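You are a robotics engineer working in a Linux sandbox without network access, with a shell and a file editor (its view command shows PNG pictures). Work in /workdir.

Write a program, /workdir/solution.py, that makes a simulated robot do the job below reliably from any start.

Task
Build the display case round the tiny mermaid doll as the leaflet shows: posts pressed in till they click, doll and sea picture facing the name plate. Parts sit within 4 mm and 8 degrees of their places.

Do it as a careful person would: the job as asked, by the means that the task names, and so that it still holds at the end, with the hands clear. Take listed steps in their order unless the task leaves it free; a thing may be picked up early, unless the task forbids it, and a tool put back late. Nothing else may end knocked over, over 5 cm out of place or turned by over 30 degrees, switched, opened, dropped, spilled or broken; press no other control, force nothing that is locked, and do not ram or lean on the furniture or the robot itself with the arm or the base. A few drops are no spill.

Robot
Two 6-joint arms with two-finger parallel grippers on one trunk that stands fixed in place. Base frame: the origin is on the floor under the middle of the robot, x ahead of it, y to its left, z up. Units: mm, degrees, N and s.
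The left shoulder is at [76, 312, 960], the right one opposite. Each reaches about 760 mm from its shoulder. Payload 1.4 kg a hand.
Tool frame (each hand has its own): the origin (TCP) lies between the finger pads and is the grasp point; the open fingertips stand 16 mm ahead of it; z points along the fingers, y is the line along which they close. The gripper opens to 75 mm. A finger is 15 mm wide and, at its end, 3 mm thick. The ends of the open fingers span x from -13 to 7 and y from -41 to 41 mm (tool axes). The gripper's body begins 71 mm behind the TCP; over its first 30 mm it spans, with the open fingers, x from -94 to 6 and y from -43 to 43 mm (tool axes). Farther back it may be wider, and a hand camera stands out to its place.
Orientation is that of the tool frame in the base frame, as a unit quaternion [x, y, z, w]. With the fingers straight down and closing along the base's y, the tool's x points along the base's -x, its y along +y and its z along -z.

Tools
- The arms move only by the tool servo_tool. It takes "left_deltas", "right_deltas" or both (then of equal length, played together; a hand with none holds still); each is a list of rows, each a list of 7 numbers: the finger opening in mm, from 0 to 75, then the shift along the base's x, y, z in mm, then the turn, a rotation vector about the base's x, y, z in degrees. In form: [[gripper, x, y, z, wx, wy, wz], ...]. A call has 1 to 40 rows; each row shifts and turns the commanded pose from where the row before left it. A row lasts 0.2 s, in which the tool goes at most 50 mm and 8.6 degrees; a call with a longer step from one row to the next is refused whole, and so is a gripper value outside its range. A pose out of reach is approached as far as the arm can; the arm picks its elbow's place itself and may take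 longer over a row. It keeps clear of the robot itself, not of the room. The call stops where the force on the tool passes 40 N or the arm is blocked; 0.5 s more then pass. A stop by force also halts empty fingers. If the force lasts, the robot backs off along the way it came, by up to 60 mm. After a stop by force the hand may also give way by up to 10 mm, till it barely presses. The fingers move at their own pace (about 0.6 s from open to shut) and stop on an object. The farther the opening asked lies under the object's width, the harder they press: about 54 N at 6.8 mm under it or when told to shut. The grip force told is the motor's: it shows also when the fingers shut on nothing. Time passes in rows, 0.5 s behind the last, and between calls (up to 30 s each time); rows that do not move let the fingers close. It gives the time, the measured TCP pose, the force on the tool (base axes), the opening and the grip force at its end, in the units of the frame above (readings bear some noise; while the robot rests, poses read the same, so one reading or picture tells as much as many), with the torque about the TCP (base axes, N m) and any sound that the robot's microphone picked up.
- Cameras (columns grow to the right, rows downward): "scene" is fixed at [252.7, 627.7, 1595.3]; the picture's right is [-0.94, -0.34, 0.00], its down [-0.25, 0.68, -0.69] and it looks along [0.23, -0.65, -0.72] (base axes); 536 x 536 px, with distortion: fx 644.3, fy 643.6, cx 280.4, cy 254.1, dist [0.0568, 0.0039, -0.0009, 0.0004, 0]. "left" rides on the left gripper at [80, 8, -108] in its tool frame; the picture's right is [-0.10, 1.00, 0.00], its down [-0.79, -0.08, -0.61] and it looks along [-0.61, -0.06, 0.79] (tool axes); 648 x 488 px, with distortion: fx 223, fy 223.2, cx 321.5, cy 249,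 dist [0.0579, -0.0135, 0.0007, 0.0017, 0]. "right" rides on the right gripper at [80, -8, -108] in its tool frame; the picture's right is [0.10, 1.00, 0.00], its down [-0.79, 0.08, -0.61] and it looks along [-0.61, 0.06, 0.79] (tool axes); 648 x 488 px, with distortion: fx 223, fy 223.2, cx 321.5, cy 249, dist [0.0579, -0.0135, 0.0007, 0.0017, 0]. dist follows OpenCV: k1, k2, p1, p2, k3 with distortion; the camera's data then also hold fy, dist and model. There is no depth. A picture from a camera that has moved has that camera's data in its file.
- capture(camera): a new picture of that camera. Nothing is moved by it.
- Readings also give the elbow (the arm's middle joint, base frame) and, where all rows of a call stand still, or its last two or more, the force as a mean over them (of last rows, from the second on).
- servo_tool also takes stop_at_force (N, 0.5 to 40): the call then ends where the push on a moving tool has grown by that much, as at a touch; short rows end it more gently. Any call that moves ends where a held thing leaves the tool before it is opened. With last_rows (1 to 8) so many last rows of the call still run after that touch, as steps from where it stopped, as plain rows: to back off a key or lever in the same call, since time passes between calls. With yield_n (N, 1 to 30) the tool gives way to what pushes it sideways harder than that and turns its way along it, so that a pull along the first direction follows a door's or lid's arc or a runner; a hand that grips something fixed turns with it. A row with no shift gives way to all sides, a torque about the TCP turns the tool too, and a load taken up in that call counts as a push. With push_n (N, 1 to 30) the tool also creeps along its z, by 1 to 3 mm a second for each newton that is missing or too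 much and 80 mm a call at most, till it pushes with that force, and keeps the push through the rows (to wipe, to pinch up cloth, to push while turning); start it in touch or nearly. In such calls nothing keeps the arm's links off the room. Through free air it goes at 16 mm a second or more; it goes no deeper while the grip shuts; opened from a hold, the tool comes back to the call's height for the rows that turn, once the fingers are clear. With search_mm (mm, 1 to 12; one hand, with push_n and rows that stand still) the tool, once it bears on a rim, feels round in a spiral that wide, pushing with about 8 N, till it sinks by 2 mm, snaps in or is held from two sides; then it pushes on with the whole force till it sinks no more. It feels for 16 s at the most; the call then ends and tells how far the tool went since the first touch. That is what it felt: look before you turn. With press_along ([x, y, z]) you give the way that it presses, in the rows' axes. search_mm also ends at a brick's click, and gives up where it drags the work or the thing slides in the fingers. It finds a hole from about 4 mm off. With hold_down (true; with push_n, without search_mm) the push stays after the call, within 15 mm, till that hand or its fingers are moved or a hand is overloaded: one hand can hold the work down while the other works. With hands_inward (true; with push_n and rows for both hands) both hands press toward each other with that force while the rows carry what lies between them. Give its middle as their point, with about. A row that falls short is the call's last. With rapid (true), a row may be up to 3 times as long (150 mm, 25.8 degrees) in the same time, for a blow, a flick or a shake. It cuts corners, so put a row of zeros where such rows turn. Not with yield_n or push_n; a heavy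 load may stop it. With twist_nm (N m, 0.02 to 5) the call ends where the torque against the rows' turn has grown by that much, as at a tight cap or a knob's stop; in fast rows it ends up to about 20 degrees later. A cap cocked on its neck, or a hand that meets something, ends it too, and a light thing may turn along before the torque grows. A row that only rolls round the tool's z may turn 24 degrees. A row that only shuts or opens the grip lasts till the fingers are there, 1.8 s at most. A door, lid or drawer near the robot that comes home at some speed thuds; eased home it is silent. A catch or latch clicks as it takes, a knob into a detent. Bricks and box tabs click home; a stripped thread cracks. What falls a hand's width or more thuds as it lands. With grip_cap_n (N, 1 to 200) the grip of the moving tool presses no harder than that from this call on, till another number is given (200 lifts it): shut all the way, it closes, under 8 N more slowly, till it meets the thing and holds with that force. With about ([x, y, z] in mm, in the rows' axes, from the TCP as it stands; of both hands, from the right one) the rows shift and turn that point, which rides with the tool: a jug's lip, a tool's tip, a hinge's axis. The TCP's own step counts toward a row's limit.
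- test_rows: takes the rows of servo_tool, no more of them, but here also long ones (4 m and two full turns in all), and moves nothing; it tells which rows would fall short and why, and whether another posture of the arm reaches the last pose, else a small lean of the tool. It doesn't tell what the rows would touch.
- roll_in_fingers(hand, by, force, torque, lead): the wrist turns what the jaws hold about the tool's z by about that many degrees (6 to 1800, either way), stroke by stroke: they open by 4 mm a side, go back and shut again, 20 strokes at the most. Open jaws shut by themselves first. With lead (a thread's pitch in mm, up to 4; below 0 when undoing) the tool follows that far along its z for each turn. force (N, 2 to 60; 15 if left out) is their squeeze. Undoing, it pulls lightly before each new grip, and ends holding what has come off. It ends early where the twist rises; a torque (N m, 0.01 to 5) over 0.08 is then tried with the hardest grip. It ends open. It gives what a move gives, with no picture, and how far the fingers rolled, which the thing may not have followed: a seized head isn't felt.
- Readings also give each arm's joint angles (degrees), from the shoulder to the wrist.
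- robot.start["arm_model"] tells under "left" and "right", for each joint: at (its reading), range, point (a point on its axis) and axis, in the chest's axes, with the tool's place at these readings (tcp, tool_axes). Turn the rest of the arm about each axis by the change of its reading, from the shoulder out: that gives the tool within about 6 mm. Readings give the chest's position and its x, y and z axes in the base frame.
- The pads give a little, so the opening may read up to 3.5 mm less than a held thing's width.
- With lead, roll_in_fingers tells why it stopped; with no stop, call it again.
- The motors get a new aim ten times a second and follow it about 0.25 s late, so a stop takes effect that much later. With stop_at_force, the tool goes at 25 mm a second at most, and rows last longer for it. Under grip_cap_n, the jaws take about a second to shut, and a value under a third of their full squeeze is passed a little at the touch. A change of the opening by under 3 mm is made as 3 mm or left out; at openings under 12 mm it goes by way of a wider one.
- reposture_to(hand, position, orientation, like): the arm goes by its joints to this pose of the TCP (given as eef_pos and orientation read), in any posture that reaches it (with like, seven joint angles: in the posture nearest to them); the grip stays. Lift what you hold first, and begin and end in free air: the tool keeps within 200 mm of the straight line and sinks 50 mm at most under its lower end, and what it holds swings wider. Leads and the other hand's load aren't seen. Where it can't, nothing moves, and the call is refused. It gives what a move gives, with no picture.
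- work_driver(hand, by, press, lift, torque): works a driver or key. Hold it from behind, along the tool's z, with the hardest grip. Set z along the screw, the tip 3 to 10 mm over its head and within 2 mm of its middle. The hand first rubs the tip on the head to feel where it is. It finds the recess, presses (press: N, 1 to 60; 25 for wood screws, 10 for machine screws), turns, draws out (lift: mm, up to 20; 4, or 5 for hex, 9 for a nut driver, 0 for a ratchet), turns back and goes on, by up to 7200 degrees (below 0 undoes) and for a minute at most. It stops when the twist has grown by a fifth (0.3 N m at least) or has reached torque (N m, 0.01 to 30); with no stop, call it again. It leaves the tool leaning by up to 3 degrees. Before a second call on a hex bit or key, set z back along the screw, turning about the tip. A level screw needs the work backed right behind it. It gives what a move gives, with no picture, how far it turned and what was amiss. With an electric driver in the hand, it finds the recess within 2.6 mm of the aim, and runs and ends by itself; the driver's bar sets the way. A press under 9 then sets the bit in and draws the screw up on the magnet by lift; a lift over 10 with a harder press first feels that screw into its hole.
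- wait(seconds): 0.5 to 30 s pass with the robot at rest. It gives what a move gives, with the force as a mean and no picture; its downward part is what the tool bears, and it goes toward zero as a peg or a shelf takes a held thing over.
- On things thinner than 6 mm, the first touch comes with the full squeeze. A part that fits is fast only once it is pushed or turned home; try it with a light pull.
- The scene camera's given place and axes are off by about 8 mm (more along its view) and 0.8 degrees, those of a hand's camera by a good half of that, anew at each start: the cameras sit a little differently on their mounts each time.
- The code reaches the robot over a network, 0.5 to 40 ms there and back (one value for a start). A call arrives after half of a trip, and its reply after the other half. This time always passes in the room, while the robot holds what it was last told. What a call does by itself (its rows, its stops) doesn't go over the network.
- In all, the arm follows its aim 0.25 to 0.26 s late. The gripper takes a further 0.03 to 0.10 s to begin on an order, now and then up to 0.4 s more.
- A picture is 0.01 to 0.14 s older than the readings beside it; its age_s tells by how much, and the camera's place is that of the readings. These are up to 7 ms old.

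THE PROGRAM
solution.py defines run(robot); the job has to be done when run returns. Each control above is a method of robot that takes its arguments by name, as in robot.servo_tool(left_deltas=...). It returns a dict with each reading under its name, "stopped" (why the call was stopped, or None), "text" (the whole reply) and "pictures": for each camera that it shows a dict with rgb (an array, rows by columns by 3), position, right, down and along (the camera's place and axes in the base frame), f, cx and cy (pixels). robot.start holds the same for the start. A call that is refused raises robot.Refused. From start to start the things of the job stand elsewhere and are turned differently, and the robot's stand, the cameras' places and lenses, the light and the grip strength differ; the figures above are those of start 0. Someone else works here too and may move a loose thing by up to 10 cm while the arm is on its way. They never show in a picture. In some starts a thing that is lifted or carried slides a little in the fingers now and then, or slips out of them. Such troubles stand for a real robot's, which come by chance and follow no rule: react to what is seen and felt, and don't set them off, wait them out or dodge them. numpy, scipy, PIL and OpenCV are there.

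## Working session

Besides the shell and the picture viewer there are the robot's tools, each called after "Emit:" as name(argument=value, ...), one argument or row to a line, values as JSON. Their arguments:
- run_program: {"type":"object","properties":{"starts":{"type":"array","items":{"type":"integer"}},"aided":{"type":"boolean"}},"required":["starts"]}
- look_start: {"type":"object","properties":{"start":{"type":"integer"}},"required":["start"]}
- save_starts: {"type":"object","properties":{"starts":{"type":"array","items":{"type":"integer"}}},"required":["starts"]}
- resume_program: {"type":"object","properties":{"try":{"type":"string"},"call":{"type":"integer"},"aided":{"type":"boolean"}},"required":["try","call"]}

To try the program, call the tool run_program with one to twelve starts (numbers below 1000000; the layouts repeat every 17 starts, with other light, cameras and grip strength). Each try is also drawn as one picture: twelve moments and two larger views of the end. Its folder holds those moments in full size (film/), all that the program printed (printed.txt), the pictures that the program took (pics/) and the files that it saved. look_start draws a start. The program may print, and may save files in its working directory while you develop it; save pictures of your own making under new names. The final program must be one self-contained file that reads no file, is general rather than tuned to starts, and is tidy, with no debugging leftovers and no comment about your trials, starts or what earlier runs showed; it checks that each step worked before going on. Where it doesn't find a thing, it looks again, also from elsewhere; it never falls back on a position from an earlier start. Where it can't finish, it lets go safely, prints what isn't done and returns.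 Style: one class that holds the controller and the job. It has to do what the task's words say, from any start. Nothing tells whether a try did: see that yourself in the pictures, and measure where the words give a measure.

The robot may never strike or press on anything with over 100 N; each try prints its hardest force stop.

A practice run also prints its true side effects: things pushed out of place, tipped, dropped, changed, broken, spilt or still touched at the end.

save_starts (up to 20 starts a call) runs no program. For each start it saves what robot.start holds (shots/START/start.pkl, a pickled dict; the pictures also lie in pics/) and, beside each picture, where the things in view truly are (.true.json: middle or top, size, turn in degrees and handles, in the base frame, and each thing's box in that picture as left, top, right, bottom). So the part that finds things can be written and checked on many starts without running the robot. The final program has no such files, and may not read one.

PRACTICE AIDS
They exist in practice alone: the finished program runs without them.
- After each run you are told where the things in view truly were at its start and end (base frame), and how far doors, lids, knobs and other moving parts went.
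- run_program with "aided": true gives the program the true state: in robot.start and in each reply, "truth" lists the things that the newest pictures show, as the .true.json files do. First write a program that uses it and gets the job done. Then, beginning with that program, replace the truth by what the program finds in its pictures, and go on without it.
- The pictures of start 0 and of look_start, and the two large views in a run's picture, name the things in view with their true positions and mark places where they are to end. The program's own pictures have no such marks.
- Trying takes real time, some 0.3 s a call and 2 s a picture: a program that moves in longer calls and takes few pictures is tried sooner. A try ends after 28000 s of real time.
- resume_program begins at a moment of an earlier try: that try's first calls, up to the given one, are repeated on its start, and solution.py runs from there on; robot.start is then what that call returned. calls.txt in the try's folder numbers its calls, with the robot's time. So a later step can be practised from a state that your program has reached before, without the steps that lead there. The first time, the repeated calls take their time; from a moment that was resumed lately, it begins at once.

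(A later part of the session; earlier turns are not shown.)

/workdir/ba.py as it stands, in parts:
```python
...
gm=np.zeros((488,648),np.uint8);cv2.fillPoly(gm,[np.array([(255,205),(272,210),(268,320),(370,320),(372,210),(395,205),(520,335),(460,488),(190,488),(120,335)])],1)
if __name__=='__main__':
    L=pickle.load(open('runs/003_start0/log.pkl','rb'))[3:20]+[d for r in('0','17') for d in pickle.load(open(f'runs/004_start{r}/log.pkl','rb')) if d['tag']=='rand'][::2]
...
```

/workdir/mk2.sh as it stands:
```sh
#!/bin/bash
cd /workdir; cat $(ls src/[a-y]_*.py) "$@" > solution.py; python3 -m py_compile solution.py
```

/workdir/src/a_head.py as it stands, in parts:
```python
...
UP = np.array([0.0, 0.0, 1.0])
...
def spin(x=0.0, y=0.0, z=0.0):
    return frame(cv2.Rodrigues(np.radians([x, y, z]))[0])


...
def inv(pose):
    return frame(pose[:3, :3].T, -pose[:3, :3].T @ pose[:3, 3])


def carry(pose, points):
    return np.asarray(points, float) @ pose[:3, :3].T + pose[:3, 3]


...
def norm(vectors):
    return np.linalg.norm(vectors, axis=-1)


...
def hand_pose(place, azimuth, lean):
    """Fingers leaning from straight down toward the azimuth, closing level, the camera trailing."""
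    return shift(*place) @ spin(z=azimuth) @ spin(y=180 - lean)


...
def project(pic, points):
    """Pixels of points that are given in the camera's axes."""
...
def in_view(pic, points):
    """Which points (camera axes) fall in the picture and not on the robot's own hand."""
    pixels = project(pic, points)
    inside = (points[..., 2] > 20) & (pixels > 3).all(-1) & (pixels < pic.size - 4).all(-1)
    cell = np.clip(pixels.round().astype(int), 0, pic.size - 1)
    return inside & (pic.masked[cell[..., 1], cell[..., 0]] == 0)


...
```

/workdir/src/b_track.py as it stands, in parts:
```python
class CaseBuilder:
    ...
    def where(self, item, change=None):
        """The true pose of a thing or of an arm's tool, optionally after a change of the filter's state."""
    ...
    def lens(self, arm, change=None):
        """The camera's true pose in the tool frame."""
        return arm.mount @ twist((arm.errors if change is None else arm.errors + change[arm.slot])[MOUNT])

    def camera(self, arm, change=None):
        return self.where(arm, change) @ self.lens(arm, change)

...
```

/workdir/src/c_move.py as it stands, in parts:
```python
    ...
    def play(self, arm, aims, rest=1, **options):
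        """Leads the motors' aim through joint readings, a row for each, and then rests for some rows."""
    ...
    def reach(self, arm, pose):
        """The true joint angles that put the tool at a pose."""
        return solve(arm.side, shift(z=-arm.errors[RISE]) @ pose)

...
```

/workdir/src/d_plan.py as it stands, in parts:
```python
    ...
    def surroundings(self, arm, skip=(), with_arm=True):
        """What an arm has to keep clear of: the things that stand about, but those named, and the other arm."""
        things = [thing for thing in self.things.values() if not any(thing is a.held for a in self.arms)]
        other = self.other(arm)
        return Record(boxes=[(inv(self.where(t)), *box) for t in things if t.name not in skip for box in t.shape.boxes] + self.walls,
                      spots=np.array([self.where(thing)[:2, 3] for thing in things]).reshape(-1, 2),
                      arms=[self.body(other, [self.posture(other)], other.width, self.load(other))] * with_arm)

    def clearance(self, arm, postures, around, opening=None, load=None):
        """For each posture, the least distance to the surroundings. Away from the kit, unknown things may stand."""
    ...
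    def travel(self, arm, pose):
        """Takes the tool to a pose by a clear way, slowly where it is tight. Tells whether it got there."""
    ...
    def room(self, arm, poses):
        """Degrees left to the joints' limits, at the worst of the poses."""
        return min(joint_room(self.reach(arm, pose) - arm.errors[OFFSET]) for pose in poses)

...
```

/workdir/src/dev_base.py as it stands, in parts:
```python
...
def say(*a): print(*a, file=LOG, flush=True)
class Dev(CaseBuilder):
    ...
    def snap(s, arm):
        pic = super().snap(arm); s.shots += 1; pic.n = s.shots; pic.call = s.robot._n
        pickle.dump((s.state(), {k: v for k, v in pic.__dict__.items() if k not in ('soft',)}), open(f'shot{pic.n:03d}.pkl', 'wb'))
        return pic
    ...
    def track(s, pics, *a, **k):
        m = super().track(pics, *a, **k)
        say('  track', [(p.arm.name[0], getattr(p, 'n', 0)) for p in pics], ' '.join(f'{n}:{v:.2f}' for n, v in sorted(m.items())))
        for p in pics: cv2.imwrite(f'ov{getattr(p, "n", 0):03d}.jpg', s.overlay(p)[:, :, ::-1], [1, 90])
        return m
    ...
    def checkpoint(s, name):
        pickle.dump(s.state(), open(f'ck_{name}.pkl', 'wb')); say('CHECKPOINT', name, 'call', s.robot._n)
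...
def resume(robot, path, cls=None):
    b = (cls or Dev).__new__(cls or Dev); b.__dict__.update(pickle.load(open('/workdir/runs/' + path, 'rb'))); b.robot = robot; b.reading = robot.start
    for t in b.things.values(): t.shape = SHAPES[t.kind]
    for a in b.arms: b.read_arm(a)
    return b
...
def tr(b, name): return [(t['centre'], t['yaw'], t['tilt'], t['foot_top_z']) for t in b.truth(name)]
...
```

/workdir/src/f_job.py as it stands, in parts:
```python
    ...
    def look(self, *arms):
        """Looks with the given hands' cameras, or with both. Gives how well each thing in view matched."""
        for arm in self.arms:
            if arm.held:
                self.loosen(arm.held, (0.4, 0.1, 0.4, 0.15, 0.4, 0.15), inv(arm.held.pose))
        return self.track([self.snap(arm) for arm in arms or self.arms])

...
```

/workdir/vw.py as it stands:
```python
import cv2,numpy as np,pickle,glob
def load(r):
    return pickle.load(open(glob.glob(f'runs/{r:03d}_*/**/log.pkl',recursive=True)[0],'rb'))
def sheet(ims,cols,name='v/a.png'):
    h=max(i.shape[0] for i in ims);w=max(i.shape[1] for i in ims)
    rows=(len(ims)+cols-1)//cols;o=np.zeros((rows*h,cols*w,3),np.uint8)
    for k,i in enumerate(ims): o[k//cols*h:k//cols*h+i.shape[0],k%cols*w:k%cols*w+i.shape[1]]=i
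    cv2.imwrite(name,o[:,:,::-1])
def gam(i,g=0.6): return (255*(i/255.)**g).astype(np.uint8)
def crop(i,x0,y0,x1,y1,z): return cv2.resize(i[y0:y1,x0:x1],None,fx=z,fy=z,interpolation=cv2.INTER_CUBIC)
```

Emit:
run_program(
  starts=[0],
  aided=true,
)

```text
start 0: the program ran to its end; ended at 161 s after 157 calls; force stops 0; side effects: none; picture: runs/010_start0/film.png
truly, at the start (base frame, mm): case plinth middle [434.0, 11.0, 741.0], turned -99.0 degrees; sea backdrop middle [563.0, 155.0, 791.0], turned -97.0 degrees; clear pane middle [518.0, 160.0, 791.0], turned -97.0 degrees; clear pane middle [474.0, 165.0, 791.0], turned -97.0 degrees; clear pane middle [429.0, 171.0, 791.0], turned -97.0 degrees; tiny mermaid doll middle [354.0, -130.0, 778.0], turned -67.0 degrees; case lid middle [612.0, -113.0, 749.0], turned -99.0 degrees; grooved post middle [452.0, -93.0, 800.0], turned -89.0 degrees; grooved post middle [508.0, -92.0, 800.0], turned -89.0 degrees; grooved post middle [453.0, -137.0, 800.0], turned -89.0 degrees; grooved post middle [509.0, -136.0, 800.0], turned -89.0 degrees; post block middle [480.0, -115.0, 739.0], turned -89.0 degrees; photo printer middle [579.0, 487.0, 783.0], turned -9.0 degrees; closed laptop middle [550.0, 393.0, 738.0], turned -9.0 degrees; slotted block middle [496.0, 163.0, 740.0], turned -97.0 degrees
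truly, at the end (base frame, mm): case plinth middle [434.0, 11.0, 741.0], turned -99.0 degrees; sea backdrop middle [484.0, 4.0, 808.0], turned -99.0 degrees; clear pane middle [518.0, 160.0, 791.0], turned -97.0 degrees; clear pane middle [474.0, 165.0, 791.0], turned -97.0 degrees; clear pane middle [429.0, 171.0, 791.0], turned -97.0 degrees; tiny mermaid doll middle [354.0, -130.0, 778.0], turned -67.0 degrees; case lid middle [612.0, -113.0, 749.0], turned -99.0 degrees; grooved post middle [491.0, 52.0, 804.0], turned -9.0 degrees; grooved post middle [508.0, -92.0, 800.0], turned -89.0 degrees; grooved post middle [475.0, -46.0, 804.0], turned -9.0 degrees; grooved post middle [509.0, -136.0, 800.0], turned -89.0 degrees; post block middle [480.0, -114.0, 739.0], turned -89.0 degrees; slotted block middle [496.0, 163.0, 740.0], turned -97.0 degrees; display case leaflet middle [840.0, -30.0, 863.0], turned -98.0 degrees; closed laptop middle [550.0, 393.0, 738.0], turned -9.0 degrees
```

```bash
cd /workdir && cat > lg.sh <<'E'
#!/bin/bash
# lg.sh RUN : condensed log
for d in runs/$1*; do echo "## $d"; grep -v '^  track\|^   #\|^route\|^viewpoint\|^CHECK' $d/log.txt | cut -c1-${2:-170}; done
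E
chmod +x lg.sh; ./lg.sh 010; grep -n 'route\|viewpoint' runs/010_start0/log.txt | sed 's/.*->//' | tr '\n' ' '; sed -n '/===== sea/,$p' runs/010_start0/log.txt | grep '^   #\|track' | cut -c1-200 | tail -42
```

```text
## runs/010_start0
True [-0.55 -0.88 -1.43  0.11  0.14  0.47]
True [-0.21  1.2  -1.84 -0.2  -0.21 -0.52]
===== left back post
choose((post0,post1,post2,post3),[-50.  50.  11.]) -> [post0 left az-0 ln35 x0 z108 rooms [18. 36.] clear 18 worth -5.1] cpu0.2 
post_watcher() -> None cpu0.4 astray [ -15.68 -150.19   -4.5    -0.15    0.03  -79.67]
pick() -> True cpu1.1 astray [ -15.66 -150.17   -4.5     0.31   -0.53  -79.89]
lift() -> True cpu0.4 astray [ -14.49 -150.51   95.69    0.6    -1.21  -80.15]
align() -> None cpu1.9 astray [ 0.35  0.44 16.54  0.08 -0.1   0.07]
lower(10.0) -> 9.4 cpu0.0 astray [ 0.54  0.3   9.4   0.09 -0.08  0.06]
seat_post() -> True cpu0.0 astray [ 0.36  1.84 -0.3   0.11  0.13  0.22]
release() -> <dict> cpu0.4 astray [ 0.18  0.28  0.   -0.09  0.23 -0.12]
bring() -> True cpu4.8 astray [ 0.18  0.28  0.   -0.09  0.23 -0.12]
===== right back post
choose((post1,post2,post3),[50. 50. 11.]) -> [post1 right az90 ln25 x0 z108 rooms [42. 27.] clear 18 worth -3.2] cpu0.2 
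post_watcher() -> None cpu0.5 astray [ -7.94 -93.42  -4.5   -0.09   0.1  -79.9 ]
pick() -> True cpu1.3 astray [ -7.62 -93.22  -4.5    0.1    0.48 -79.69]
lift() -> True cpu0.5 astray [ -8.9  -94.17 147.8   -0.74   1.   -79.5 ]
align() -> None cpu0.5 astray [ 0.59 -0.56 15.74 -0.1  -0.12  0.07]
lower(10.0) -> 9.9 cpu0.0 astray [ 0.27 -0.8   9.85 -0.06 -0.14  0.06]
seat_post() -> True cpu0.0 astray [ 1.15 -0.29  0.49  0.03  0.13 -0.23]
release() -> <dict> cpu0.4 astray [ 0.25 -0.2   0.   -0.18  0.15 -0.9 ]
bring() -> True cpu3.6 astray [ 0.25 -0.2   0.   -0.18  0.15 -0.9 ]
===== sea backdrop
choose((backdrop),[ 0. 50. 22.]) -> [backdrop right az180 ln65 x0 z105 rooms [10. 38.] clear 5 worth -18.2] cpu0.2 
post_watcher() -> None cpu0.2 astray [-162.92   55.28  -17.21   -0.17   -0.03    1.98]
pick() -> True cpu1.0 astray [-162.67   55.38  -17.23   -0.48   -0.12    2.04]
lift() -> True cpu0.3 astray [-161.04   54.2     9.41   -0.98   -0.74    2.15]
align() -> None cpu1.7 astray [  0.14   0.47 119.32  -0.13   0.03   0.11]
lower(105.0,4) -> 106.1 cpu0.0 astray [ -0.96  -0.05 106.07  -0.08   0.05  -0.1 ]
lower(80,6) -> 80.6 cpu0.0 astray [ 0.41  1.75 80.58 -0.01 -0.04 -0.16]
lower(50,6) -> 50.2 cpu0.0 astray [ 0.16  0.58 50.21 -0.13 -0.12 -0.25]
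lower(20,6) -> 20.7 cpu0.0 astray [ 0.88  1.31 20.75  0.04 -0.15 -0.03]
lower(-2,6) -> 1.6 cpu0.0 astray [-0.35  0.81  1.63 -0.13  0.28 -0.06]
seat_pane() -> True cpu2.1 astray [-0.83  1.17  2.57  0.25  0.15  0.13]
release() -> <dict> cpu0.4 astray [-0.    0.54  0.25 -0.05 -0.22 -0.04]
bring() -> True cpu6.5 astray [-0.    0.54  0.25 -0.05 -0.22 -0.04]
 <(3, 6)> cpu0.0   <(4, 6)> cpu0.0   <(6, 6)> cpu0.0   <(12, 6)> cpu0.0   <(4, 6)> cpu0.0   [ 485.7 -192.   888. ] cpu0.3   <(16, 6)> cpu0.0   <(10, 6)> cpu0.0   <(12, 6)> cpu0.0   [330.4 -19.3 854.5] cpu0.3   <(12, 6)> cpu0.2   <(18, 6)> cpu0.2   <(8, 6)> cpu0.0   [420.7  93.  948.8] cpu0.1   <(7, 6)> cpu0.1   <(13, 6)> cpu0.2   <(16, 6)> cpu0.4     #104 t=116.5 l n=9  p=[423.1  90.7 950.3] lag=[-0.4  1.5 10.8 -0.4 -0.6 -0.5] F=[ 0.1 -1.  -4.1] w=74.9 
   #105 t=120.2 r n=15  p=[565.7 152.2 877.6] lag=[-2.8  5.4 -6.8  0.8  0.5  0.8] F=[-8.1 -6.   1.3] w=20.2 
  track [('l', 40), ('r', 41)] backdrop:0.87 block:0.96 lid:0.97 pane0:0.72 pane1:0.75 pane2:0.80 plinth:0.90 post0:0.75 post1:0.88 post2:0.98 post3:0.97 rack:0.85
   #108 t=121.5 r n=2  p=[566.6 150.6 874.6] lag=[-4.   6.8 -7.1  0.7  0.2  1.3] F=[-9.9 -8.2  1.4] w=20.2 
   #109 t=123.2 r n=6  p=[567.6 151.6 845.8] lag=[ -5.5   0.3 -19.5  -0.3   1.    0.9] F=[1.7 0.7 3. ] w=20.2 
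  track [('r', 42)] backdrop:0.94 pane0:0.91 pane1:0.71 pane2:0.85 rack:0.70
   #111 t=124.3 r n=2  p=[566.6 151.2 840.5] lag=[ -7.2   1.2 -19.5  -0.5   1.    1.2] F=[1.7 1.3 3.8] w=20.2 
   #112 t=125.2 r n=2  p=[564.6 152.9 840.4] lag=[ -7.4   1.8 -19.9  -0.6   1.1   1.1] F=[0.7 0.1 3.8] w=20.2 
   #113 t=126.1 r n=1  p=[564.  152.7 836.2] lag=[ -7.1   2.  -15.8  -0.4   0.8   1. ] F=[-7.  -5.   3.8] w=2.0 
  track [('l', 43), ('r', 44)] backdrop:0.93 block:0.94 lid:0.89 pane0:0.68 pane1:0.78 pane2:0.78 plinth:0.88 post0:0.73 post1:0.91 post2:0.98 post3:0.98 rack:0.82
   #116 t=128.7 r n=8  p=[566.8 149.2 865.7] lag=[ 1.8  1.2 27.5  1.5 -2.1  0.3] F=[-1.3  0.  -4.1] w=2.0 
  track [('l', 45), ('r', 46)] backdrop:0.93 block:0.93 lid:0.86 pane0:0.75 pane1:0.74 pane2:0.71 plinth:0.89 post0:0.75 post1:0.89 post2:0.95 post3:0.97 rack:0.81
   #119 t=133.6 r n=18  p=[ 484.7   -0.8 1000.4] lag=[-1.6 -1.3 11.5  1.4 -1.6  0.5] F=[7.8 3.7 1.3] w=2.0 
  track [('l', 47), ('r', 48)] backdrop:0.93 block:0.82 lid:0.82 pane0:0.79 pane1:0.80 pane2:0.77 plinth:0.97 post0:0.73 post1:0.75 post2:0.95 post3:0.91 rack:0.82
   #122 t=135.7 r n=6  p=[483.5   1.5 973.7] lag=[-2.2 -0.7 -9.8  0.3  1.1  0.3] F=[0.1 1.  3.1] w=2.0 
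   #123 t=136.6 r n=2  p=[484.    0.3 973.9] lag=[-1.8 -1.9  3.3  0.8 -1.1  0.5] F=[1.5 2.4 1.2] w=2.0 
  track [('l', 49), ('r', 50)] backdrop:0.93 block:0.86 lid:0.90 pane0:0.74 pane1:0.81 pane2:0.75 plinth:0.48 post0:0.77 post1:0.45 post2:0.67 post3:0.40 rack:0.74
   #126 t=138.1 r n=2  p=[482.9   0.3 972.4] lag=[-1.  -2.1  5.6  1.1 -1.3  0.6] F=[5.1 2.1 1.1] w=2.0 
   #127 t=139.0 r n=2  p=[483.8  -0.8 972.4] lag=[-0.8 -2.1  7.1  1.1 -1.4  0.5] F=[ 4.2  2.5 -0.3] w=2.0 
   #128 t=139.9 r n=2  p=[484.4  -0.6 972.9] lag=[-1.2 -1.4  8.2  1.2 -1.6  0.7] F=[6.5 2.9 0.6] w=2.0 
   #129 t=140.9 r n=2  p=[484.1  -0.8 973.2] lag=[-1.8 -1.   9.3  1.3 -1.6  0.8] F=[7.6 3.9 0.4] w=2.0 
   #130 t=141.8 r n=2  p=[483.3  -0.  974.1] lag=[-1.6 -1.5  8.9  1.  -1.6  0.4] F=[7.3 3.  1.1] w=2.0 
   #131 t=142.7 r n=2  p=[482.9  -0.2 973.1] lag=[ 1.9 -3.6  8.3  0.3 -2.  -0.7] F=[7.8 2.1 0.6] w=2.0 
  track [('l', 51), ('r', 52)] backdrop:0.92 block:0.78 lid:0.97 pane0:0.81 pane1:0.81 pane2:0.75 plinth:0.91 post0:0.76 post1:0.84 post2:0.95 post3:0.97 rack:0.80
   #134 t=144.0 r n=2  p=[483.3  -1.  972.2] lag=[ 2.6 -3.9 10.   0.4 -2.2 -0.9] F=[6.7 3.  0.4] w=2.0 
  track [('l', 53), ('r', 54)] backdrop:0.93 block:0.81 lid:0.98 pane0:0.79 pane1:0.80 pane2:0.75 plinth:0.89 post0:0.78 post1:0.82 post2:0.98 post3:0.98 rack:0.79
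   #137 t=145.5 r n=2  p=[484.1  -1.  973.7] lag=[ 7.5 -1.4 22.1  1.2 -3.4 -1. ] F=[-1.6 -0.3 -4.4] w=2.0 
  track [('l', 55), ('r', 56)] backdrop:0.94 block:0.82 lid:0.94 pane0:0.80 pane1:0.82 pane2:0.76 plinth:0.91 post0:0.75 post1:0.83 post2:0.95 post3:0.98 rack:0.75
   #140 t=147.6 r n=6  p=[483.5   0.1 960.1] lag=[ -0.6  -0.6 -12.9  -0.7   0.9  -0.3] F=[-0.3 -0.7  3. ] w=2.0 
  track [('l', 57), ('r', 58)] backdrop:0.97 block:0.78 lid:0.98 pane0:0.81 pane1:0.81 pane2:0.75 plinth:0.89 post0:0.77 post1:0.83 post2:0.95 post3:0.97 rack:0.79
   #143 t=150.0 r n=7  p=[484.7  -1.1 934.4] lag=[ -1.7  -0.7 -12.4  -0.5   0.5  -0.2] F=[1.2 0.2 1.8] w=2.0 
  track [('l', 59), ('r', 60)] backdrop:0.78 block:0.82 lid:0.94 pane0:0.74 pane1:0.78 pane2:0.78 plinth:0.91 post0:0.75 post1:0.85 post2:0.98 post3:0.99 rack:0.77
   #146 t=152.5 r n=8  p=[483.3  -0.2 903.3] lag=[ -3.6  -0.2 -11.4  -0.1   0.6   0.6] F=[ 1.  -0.7  3.2] w=2.0 
  track [('l', 61), ('r', 62)] backdrop:0.94 block:0.85 lid:0.95 pane0:0.77 pane1:0.74 pane2:0.73 plinth:0.96 post0:0.77 post1:0.90 post2:0.95 post3:0.98 rack:0.76
   #149 t=154.8 r n=7  p=[484.3  -1.3 874.4] lag=[ -3.9  -1.1 -11.7   0.1   0.7   0.4] F=[1.4 0.2 4.1] w=2.0 
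  track [('l', 63), ('r', 64)] backdrop:0.83 block:0.83 pane0:0.75 pane1:0.76 pane2:0.75 plinth:0.87 post0:0.80 post1:0.91 post2:0.80 post3:0.95 rack:0.69
   #152 t=156.9 r n=6  p=[484.4  -1.  855.5] lag=[ -4.8  -1.5 -14.3  -0.4   1.1   0.1] F=[ 0.2 -0.4  4.7] w=2.0 
  track [('l', 65), ('r', 66)] backdrop:0.84 block:0.86 pane0:0.70 pane1:0.76 pane2:0.73 plinth:0.88 post0:0.79 post1:0.90 post2:0.85 post3:0.88 rack:0.73
   #155 t=159.3 r n=1  p=[484.5   0.7 857. ] lag=[ -4.8  -1.9 -15.1  -0.4   1.1   0.1] F=[-0.2  0.1  0.5] w=20.0 
   #156 t=161.4 r n=8  p=[484.1   0.5 909.4] lag=[ 3.4  1.8 16.6  0.7 -1.7  0.1] F=[-1.3  0.4 -4.8] w=20.0 
  track [('l', 67), ('r', 68)] backdrop:0.89 block:0.84 pane0:0.73 pane1:0.76 pane2:0.76 plinth:0.89 post0:0.77 post1:0.88 post2:0.95 post3:0.96 rack:0.83
```

View /workdir/runs/010_start0/film.png

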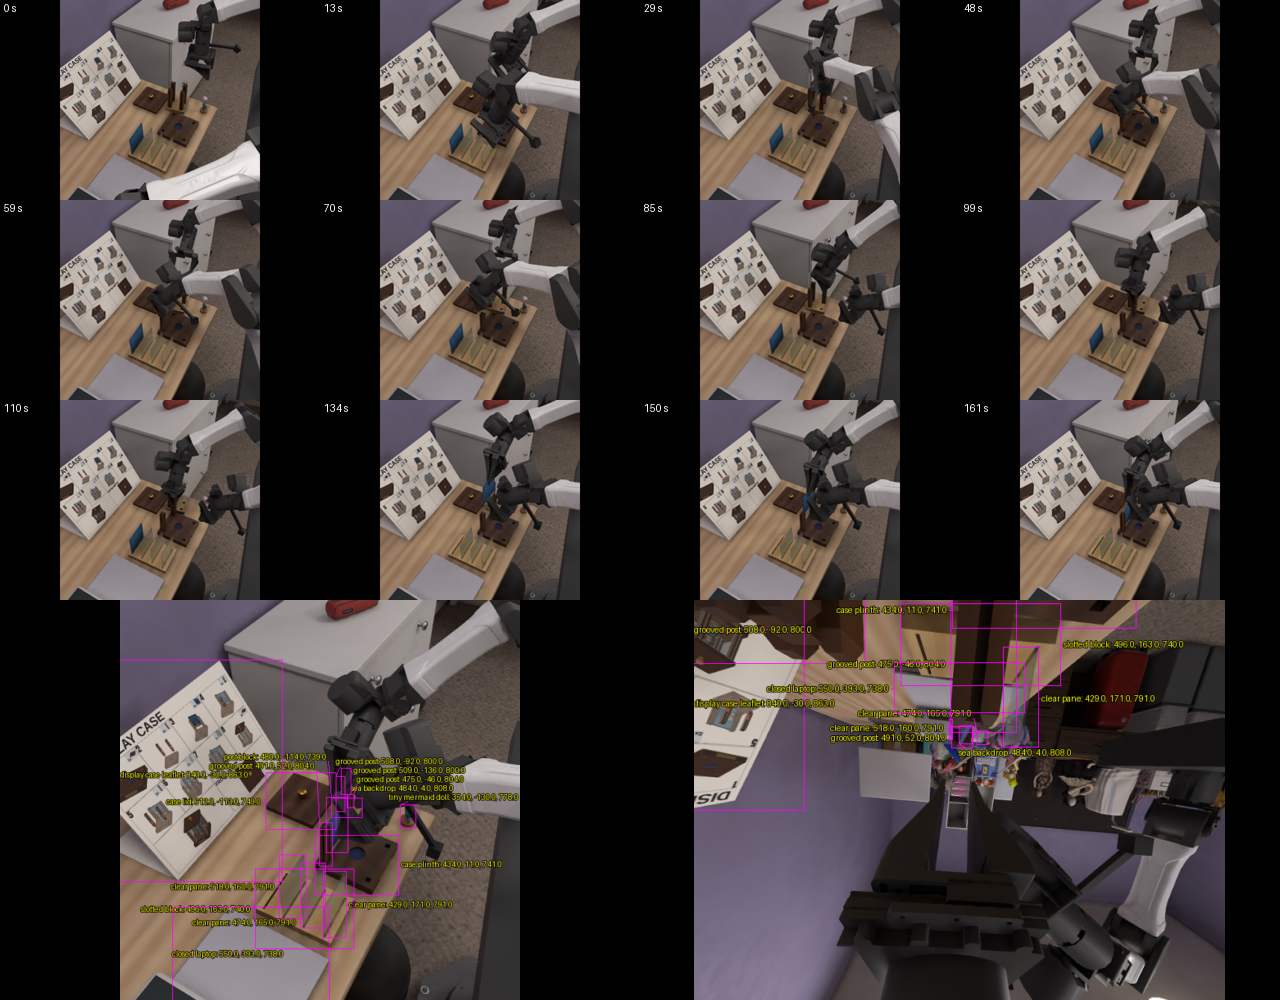

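```bash
cd /workdir
cat > src/dev_e2.py <<'E'
def viewat(b, arm, target, bearing, el, dist, rng, n=1500):
    best = None; around = b.surroundings(arm)
    eye = target + dist * carry(spin(z=bearing) @ spin(y=-el), (1, 0, 0))
    for _ in range(n):
        P = hand_pose((0, 0, 0), bearing + 180 + rng.uniform(-45, 45), 90 - el - 38 + rng.uniform(5, 35)) @ spin(z=rng.uniform(-70, 70)); P[:3, 3] = eye - (P @ b.lens(arm))[:3, 3]
        pts = carry(inv(P @ b.lens(arm)), target + np.array([[0, 0, -50], [0, 0, 0], [0, 0, 50]]) * min(1, dist / 110))
        if not in_view(arm.view, pts).all() or b.room(arm, [P]) < 8: continue
        c = b.clearance(arm, [b.reach(arm, P)], around)[0]
        w = min(c, 30) - 30 * norm(pts[1, :2]) / pts[1, 2]
        if c > 16 and (best is None or w > best[0]): best = (w, P)
    return best and best[1]
def run(robot):
    b = resume(robot, '010_start0/ck_end.pkl'); L, R = b.arms; rng = np.random.default_rng(0); doll = b.things['doll']
    b.travel(L, hand_pose((300, 330, 980), -20, 20)); R.opening = 75; b.travel(R, hand_pose((350, -200, 960), 0, 15)); b.look()
    def tour(arm):
        for bearing in range(0, 360, 30):
            for el, dist in ((15, 105), (45, 115)):
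                P = viewat(b, arm, carry(b.where(doll), (0, 0, 50)), bearing, el, dist, rng, 300)
                if P is not None and b.travel(arm, P): b.play(arm, [], 2); p = b.snap(arm); b.track([p]); say('DOLL', p.n, bearing, el, tr(b, 'tiny mermaid doll')); pickle.dump((b.camera(arm), b.where(doll), tr(b, 'tiny mermaid doll')), open(f'cam{p.n:03d}.pkl', 'wb'))
    tour(R)
    b.travel(R, hand_pose((330, -400, 980), 0, 15)); tour(L); b.travel(L, hand_pose((300, 330, 980), -20, 20))
    for bearing in (200, 240):
        P = viewat(b, R, carry(b.where(b.things['lid']), (0, 0, 27)), bearing, 25, 130, rng)
        if P is not None and b.travel(R, P): p = b.snap(R); b.track([p]); say('KNOB', p.n); pickle.dump((b.camera(R), b.where(b.things['lid'])), open(f'cam{p.n:03d}.pkl', 'wb'))
    b.travel(R, hand_pose((420, -60, 1000), 20, 45))
    for bearing, el in ((110, 10), (80, 30)):
        P = viewat(b, L, carry(b.where(R), (60, 0, -108)), bearing, el, 200, rng)
        if P is not None and b.travel(L, P): p = b.snap(L); b.track([p]); say('HAND', p.n); pickle.dump((b.camera(L), b.where(R)), open(f'cam{p.n:03d}.pkl', 'wb'))
    b.checkpoint('end')
E
./mk2.sh src/dev_base.py src/dev_e2.py
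```

```text
(no output)
```

Emit:
resume_program(
  try="010_start0",
  call=157,
  aided=true,
)

```text
start 0: the program ran to its end; ended at 374 s after 113 calls; force stops 0; side effects: none; picture: runs/011_start0/film.png
truly, at the start (base frame, mm): case plinth middle [434.0, 11.0, 741.0], turned -99.0 degrees; sea backdrop middle [563.0, 155.0, 791.0], turned -97.0 degrees; clear pane middle [518.0, 160.0, 791.0], turned -97.0 degrees; clear pane middle [474.0, 165.0, 791.0], turned -97.0 degrees; clear pane middle [429.0, 171.0, 791.0], turned -97.0 degrees; tiny mermaid doll middle [354.0, -130.0, 778.0], turned -67.0 degrees; case lid middle [612.0, -113.0, 749.0], turned -99.0 degrees; grooved post middle [452.0, -93.0, 800.0], turned -89.0 degrees; grooved post middle [508.0, -92.0, 800.0], turned -89.0 degrees; grooved post middle [453.0, -137.0, 800.0], turned -89.0 degrees; grooved post middle [509.0, -136.0, 800.0], turned -89.0 degrees; post block middle [480.0, -115.0, 739.0], turned -89.0 degrees; photo printer middle [579.0, 487.0, 783.0], turned -9.0 degrees; closed laptop middle [550.0, 393.0, 738.0], turned -9.0 degrees; slotted block middle [496.0, 163.0, 740.0], turned -97.0 degrees
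truly, at the end (base frame, mm): case plinth middle [434.0, 11.0, 741.0], turned -99.0 degrees; sea backdrop middle [484.0, 4.0, 808.0], turned -99.0 degrees; clear pane middle [518.0, 160.0, 791.0], turned -97.0 degrees; clear pane middle [474.0, 165.0, 791.0], turned -97.0 degrees; clear pane middle [429.0, 171.0, 791.0], turned -97.0 degrees; tiny mermaid doll middle [354.0, -130.0, 778.0], turned -67.0 degrees; case lid middle [612.0, -113.0, 749.0], turned -99.0 degrees; grooved post middle [491.0, 52.0, 804.0], turned -9.0 degrees; grooved post middle [508.0, -92.0, 800.0], turned -89.0 degrees; grooved post middle [475.0, -46.0, 804.0], turned -9.0 degrees; grooved post middle [509.0, -136.0, 800.0], turned -89.0 degrees; post block middle [480.0, -114.0, 739.0], turned -89.0 degrees; slotted block middle [496.0, 163.0, 740.0], turned -97.0 degrees
```

```bash
cd /workdir && ./lg.sh 011 100; cat > dl.py <<'E'
from lib import *
from vw import sheet,gam
def dollviews(run):
    out=[]
    for l in open(run+'/log.txt'):
        if l.startswith('DOLL'):
            n=int(l.split()[1]); C,D,T=pickle.load(open(f'{run}/cam{n:03d}.pkl','rb')); st,p=pickle.load(open(f'{run}/shot{n:03d}.pkl','rb'))
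            out.append((n,Record(**p),C,D))
    return out
def upright(pic,C,D,z=3.6,W=56,H=116,mid=50):
    "re-project onto a plane through the doll's axis facing the camera"
    c=carry(D,(0,0,mid)); d=c-C[:3,3]; d/=norm(d); r=np.cross(d,UP); r/=norm(r); u=np.cross(r,d)
    X,Y=np.meshgrid((np.arange(W*z)+.5)/z-W/2,H/2-(np.arange(H*z)+.5)/z)
    px=project(pic,carry(inv(C),c+X[...,None]*r+Y[...,None]*u)).astype(np.float32)
    return cv2.remap(pic.rgb,px[...,0],px[...,1],cv2.INTER_CUBIC),px
if __name__=='__main__':
    ims=[]
    for n,pic,C,D in dollviews(sys.argv[1]):
        im=gam(upright(pic,C,D)[0],.65); e=carry(inv(D),C[:3,3]); cv2.putText(im,f'{n} {np.degrees(np.arctan2(e[0],-e[1])):.0f}',(2,14),0,.5,(255,0,0),1); ims.append(im)
    sheet(ims,9)
E
python3 dl.py runs/011_start0
```

```text
## runs/011_start0
DOLL 71 0 45 [([354.0, -130.0, 778.0], -67.0, 0, [730.0, 827.0])]
DOLL 72 30 45 [([354.0, -130.0, 778.0], -67.0, 0, [730.0, 827.0])]
DOLL 73 60 45 [([354.0, -130.0, 778.0], -67.0, 0, [730.0, 827.0])]
DOLL 74 90 45 [([354.0, -130.0, 778.0], -67.0, 0, [730.0, 827.0])]
DOLL 75 120 15 [([354.0, -130.0, 778.0], -67.0, 0, [730.0, 827.0])]
DOLL 76 120 45 [([354.0, -130.0, 778.0], -67.0, 0, [730.0, 827.0])]
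DOLL 77 150 15 [([354.0, -130.0, 778.0], -67.0, 0, [730.0, 827.0])]
DOLL 78 150 45 [([354.0, -130.0, 778.0], -67.0, 0, [730.0, 827.0])]
DOLL 79 180 15 [([354.0, -130.0, 778.0], -67.0, 0, [730.0, 827.0])]
DOLL 80 180 45 [([354.0, -130.0, 778.0], -67.0, 0, [730.0, 827.0])]
DOLL 81 210 15 [([354.0, -130.0, 778.0], -67.0, 0, [730.0, 827.0])]
DOLL 82 210 45 [([354.0, -130.0, 778.0], -67.0, 0, [730.0, 827.0])]
DOLL 83 240 15 [([354.0, -130.0, 778.0], -67.0, 0, [730.0, 827.0])]
DOLL 84 240 45 [([354.0, -130.0, 778.0], -67.0, 0, [730.0, 827.0])]
DOLL 85 270 15 [([354.0, -130.0, 778.0], -67.0, 0, [730.0, 827.0])]
DOLL 86 270 45 [([354.0, -130.0, 778.0], -67.0, 0, [730.0, 827.0])]
DOLL 87 300 15 [([354.0, -130.0, 778.0], -67.0, 0, [730.0, 827.0])]
DOLL 88 300 45 [([354.0, -130.0, 778.0], -67.0, 0, [730.0, 827.0])]
DOLL 89 330 45 [([354.0, -130.0, 778.0], -67.0, 0, [730.0, 827.0])]
DOLL 90 0 45 [([354.0, -130.0, 778.0], -67.0, 0, [730.0, 827.0])]
DOLL 91 30 45 [([354.0, -130.0, 778.0], -67.0, 0, [730.0, 827.0])]
DOLL 92 60 15 [([354.0, -130.0, 778.0], -67.0, 0, [730.0, 827.0])]
DOLL 93 60 45 [([354.0, -130.0, 778.0], -67.0, 0, [730.0, 827.0])]
DOLL 94 90 15 [([354.0, -130.0, 778.0], -67.0, 0, [730.0, 827.0])]
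DOLL 95 90 45 [([354.0, -130.0, 778.0], -67.0, 0, [730.0, 827.0])]
DOLL 96 120 15 [([354.0, -130.0, 778.0], -67.0, 0, [730.0, 827.0])]
DOLL 97 120 45 [([354.0, -130.0, 778.0], -67.0, 0, [730.0, 827.0])]
DOLL 98 150 15 [([354.0, -130.0, 778.0], -67.0, 0, [730.0, 827.0])]
DOLL 99 150 45 [([354.0, -130.0, 778.0], -67.0, 0, [730.0, 827.0])]
DOLL 100 180 15 [([354.0, -130.0, 778.0], -67.0, 0, [730.0, 827.0])]
DOLL 101 180 45 [([354.0, -130.0, 778.0], -67.0, 0, [730.0, 827.0])]
DOLL 102 210 15 [([354.0, -130.0, 778.0], -67.0, 0, [730.0, 827.0])]
DOLL 103 210 45 [([354.0, -130.0, 778.0], -67.0, 0, [730.0, 827.0])]
KNOB 104
HAND 105
HAND 106
```

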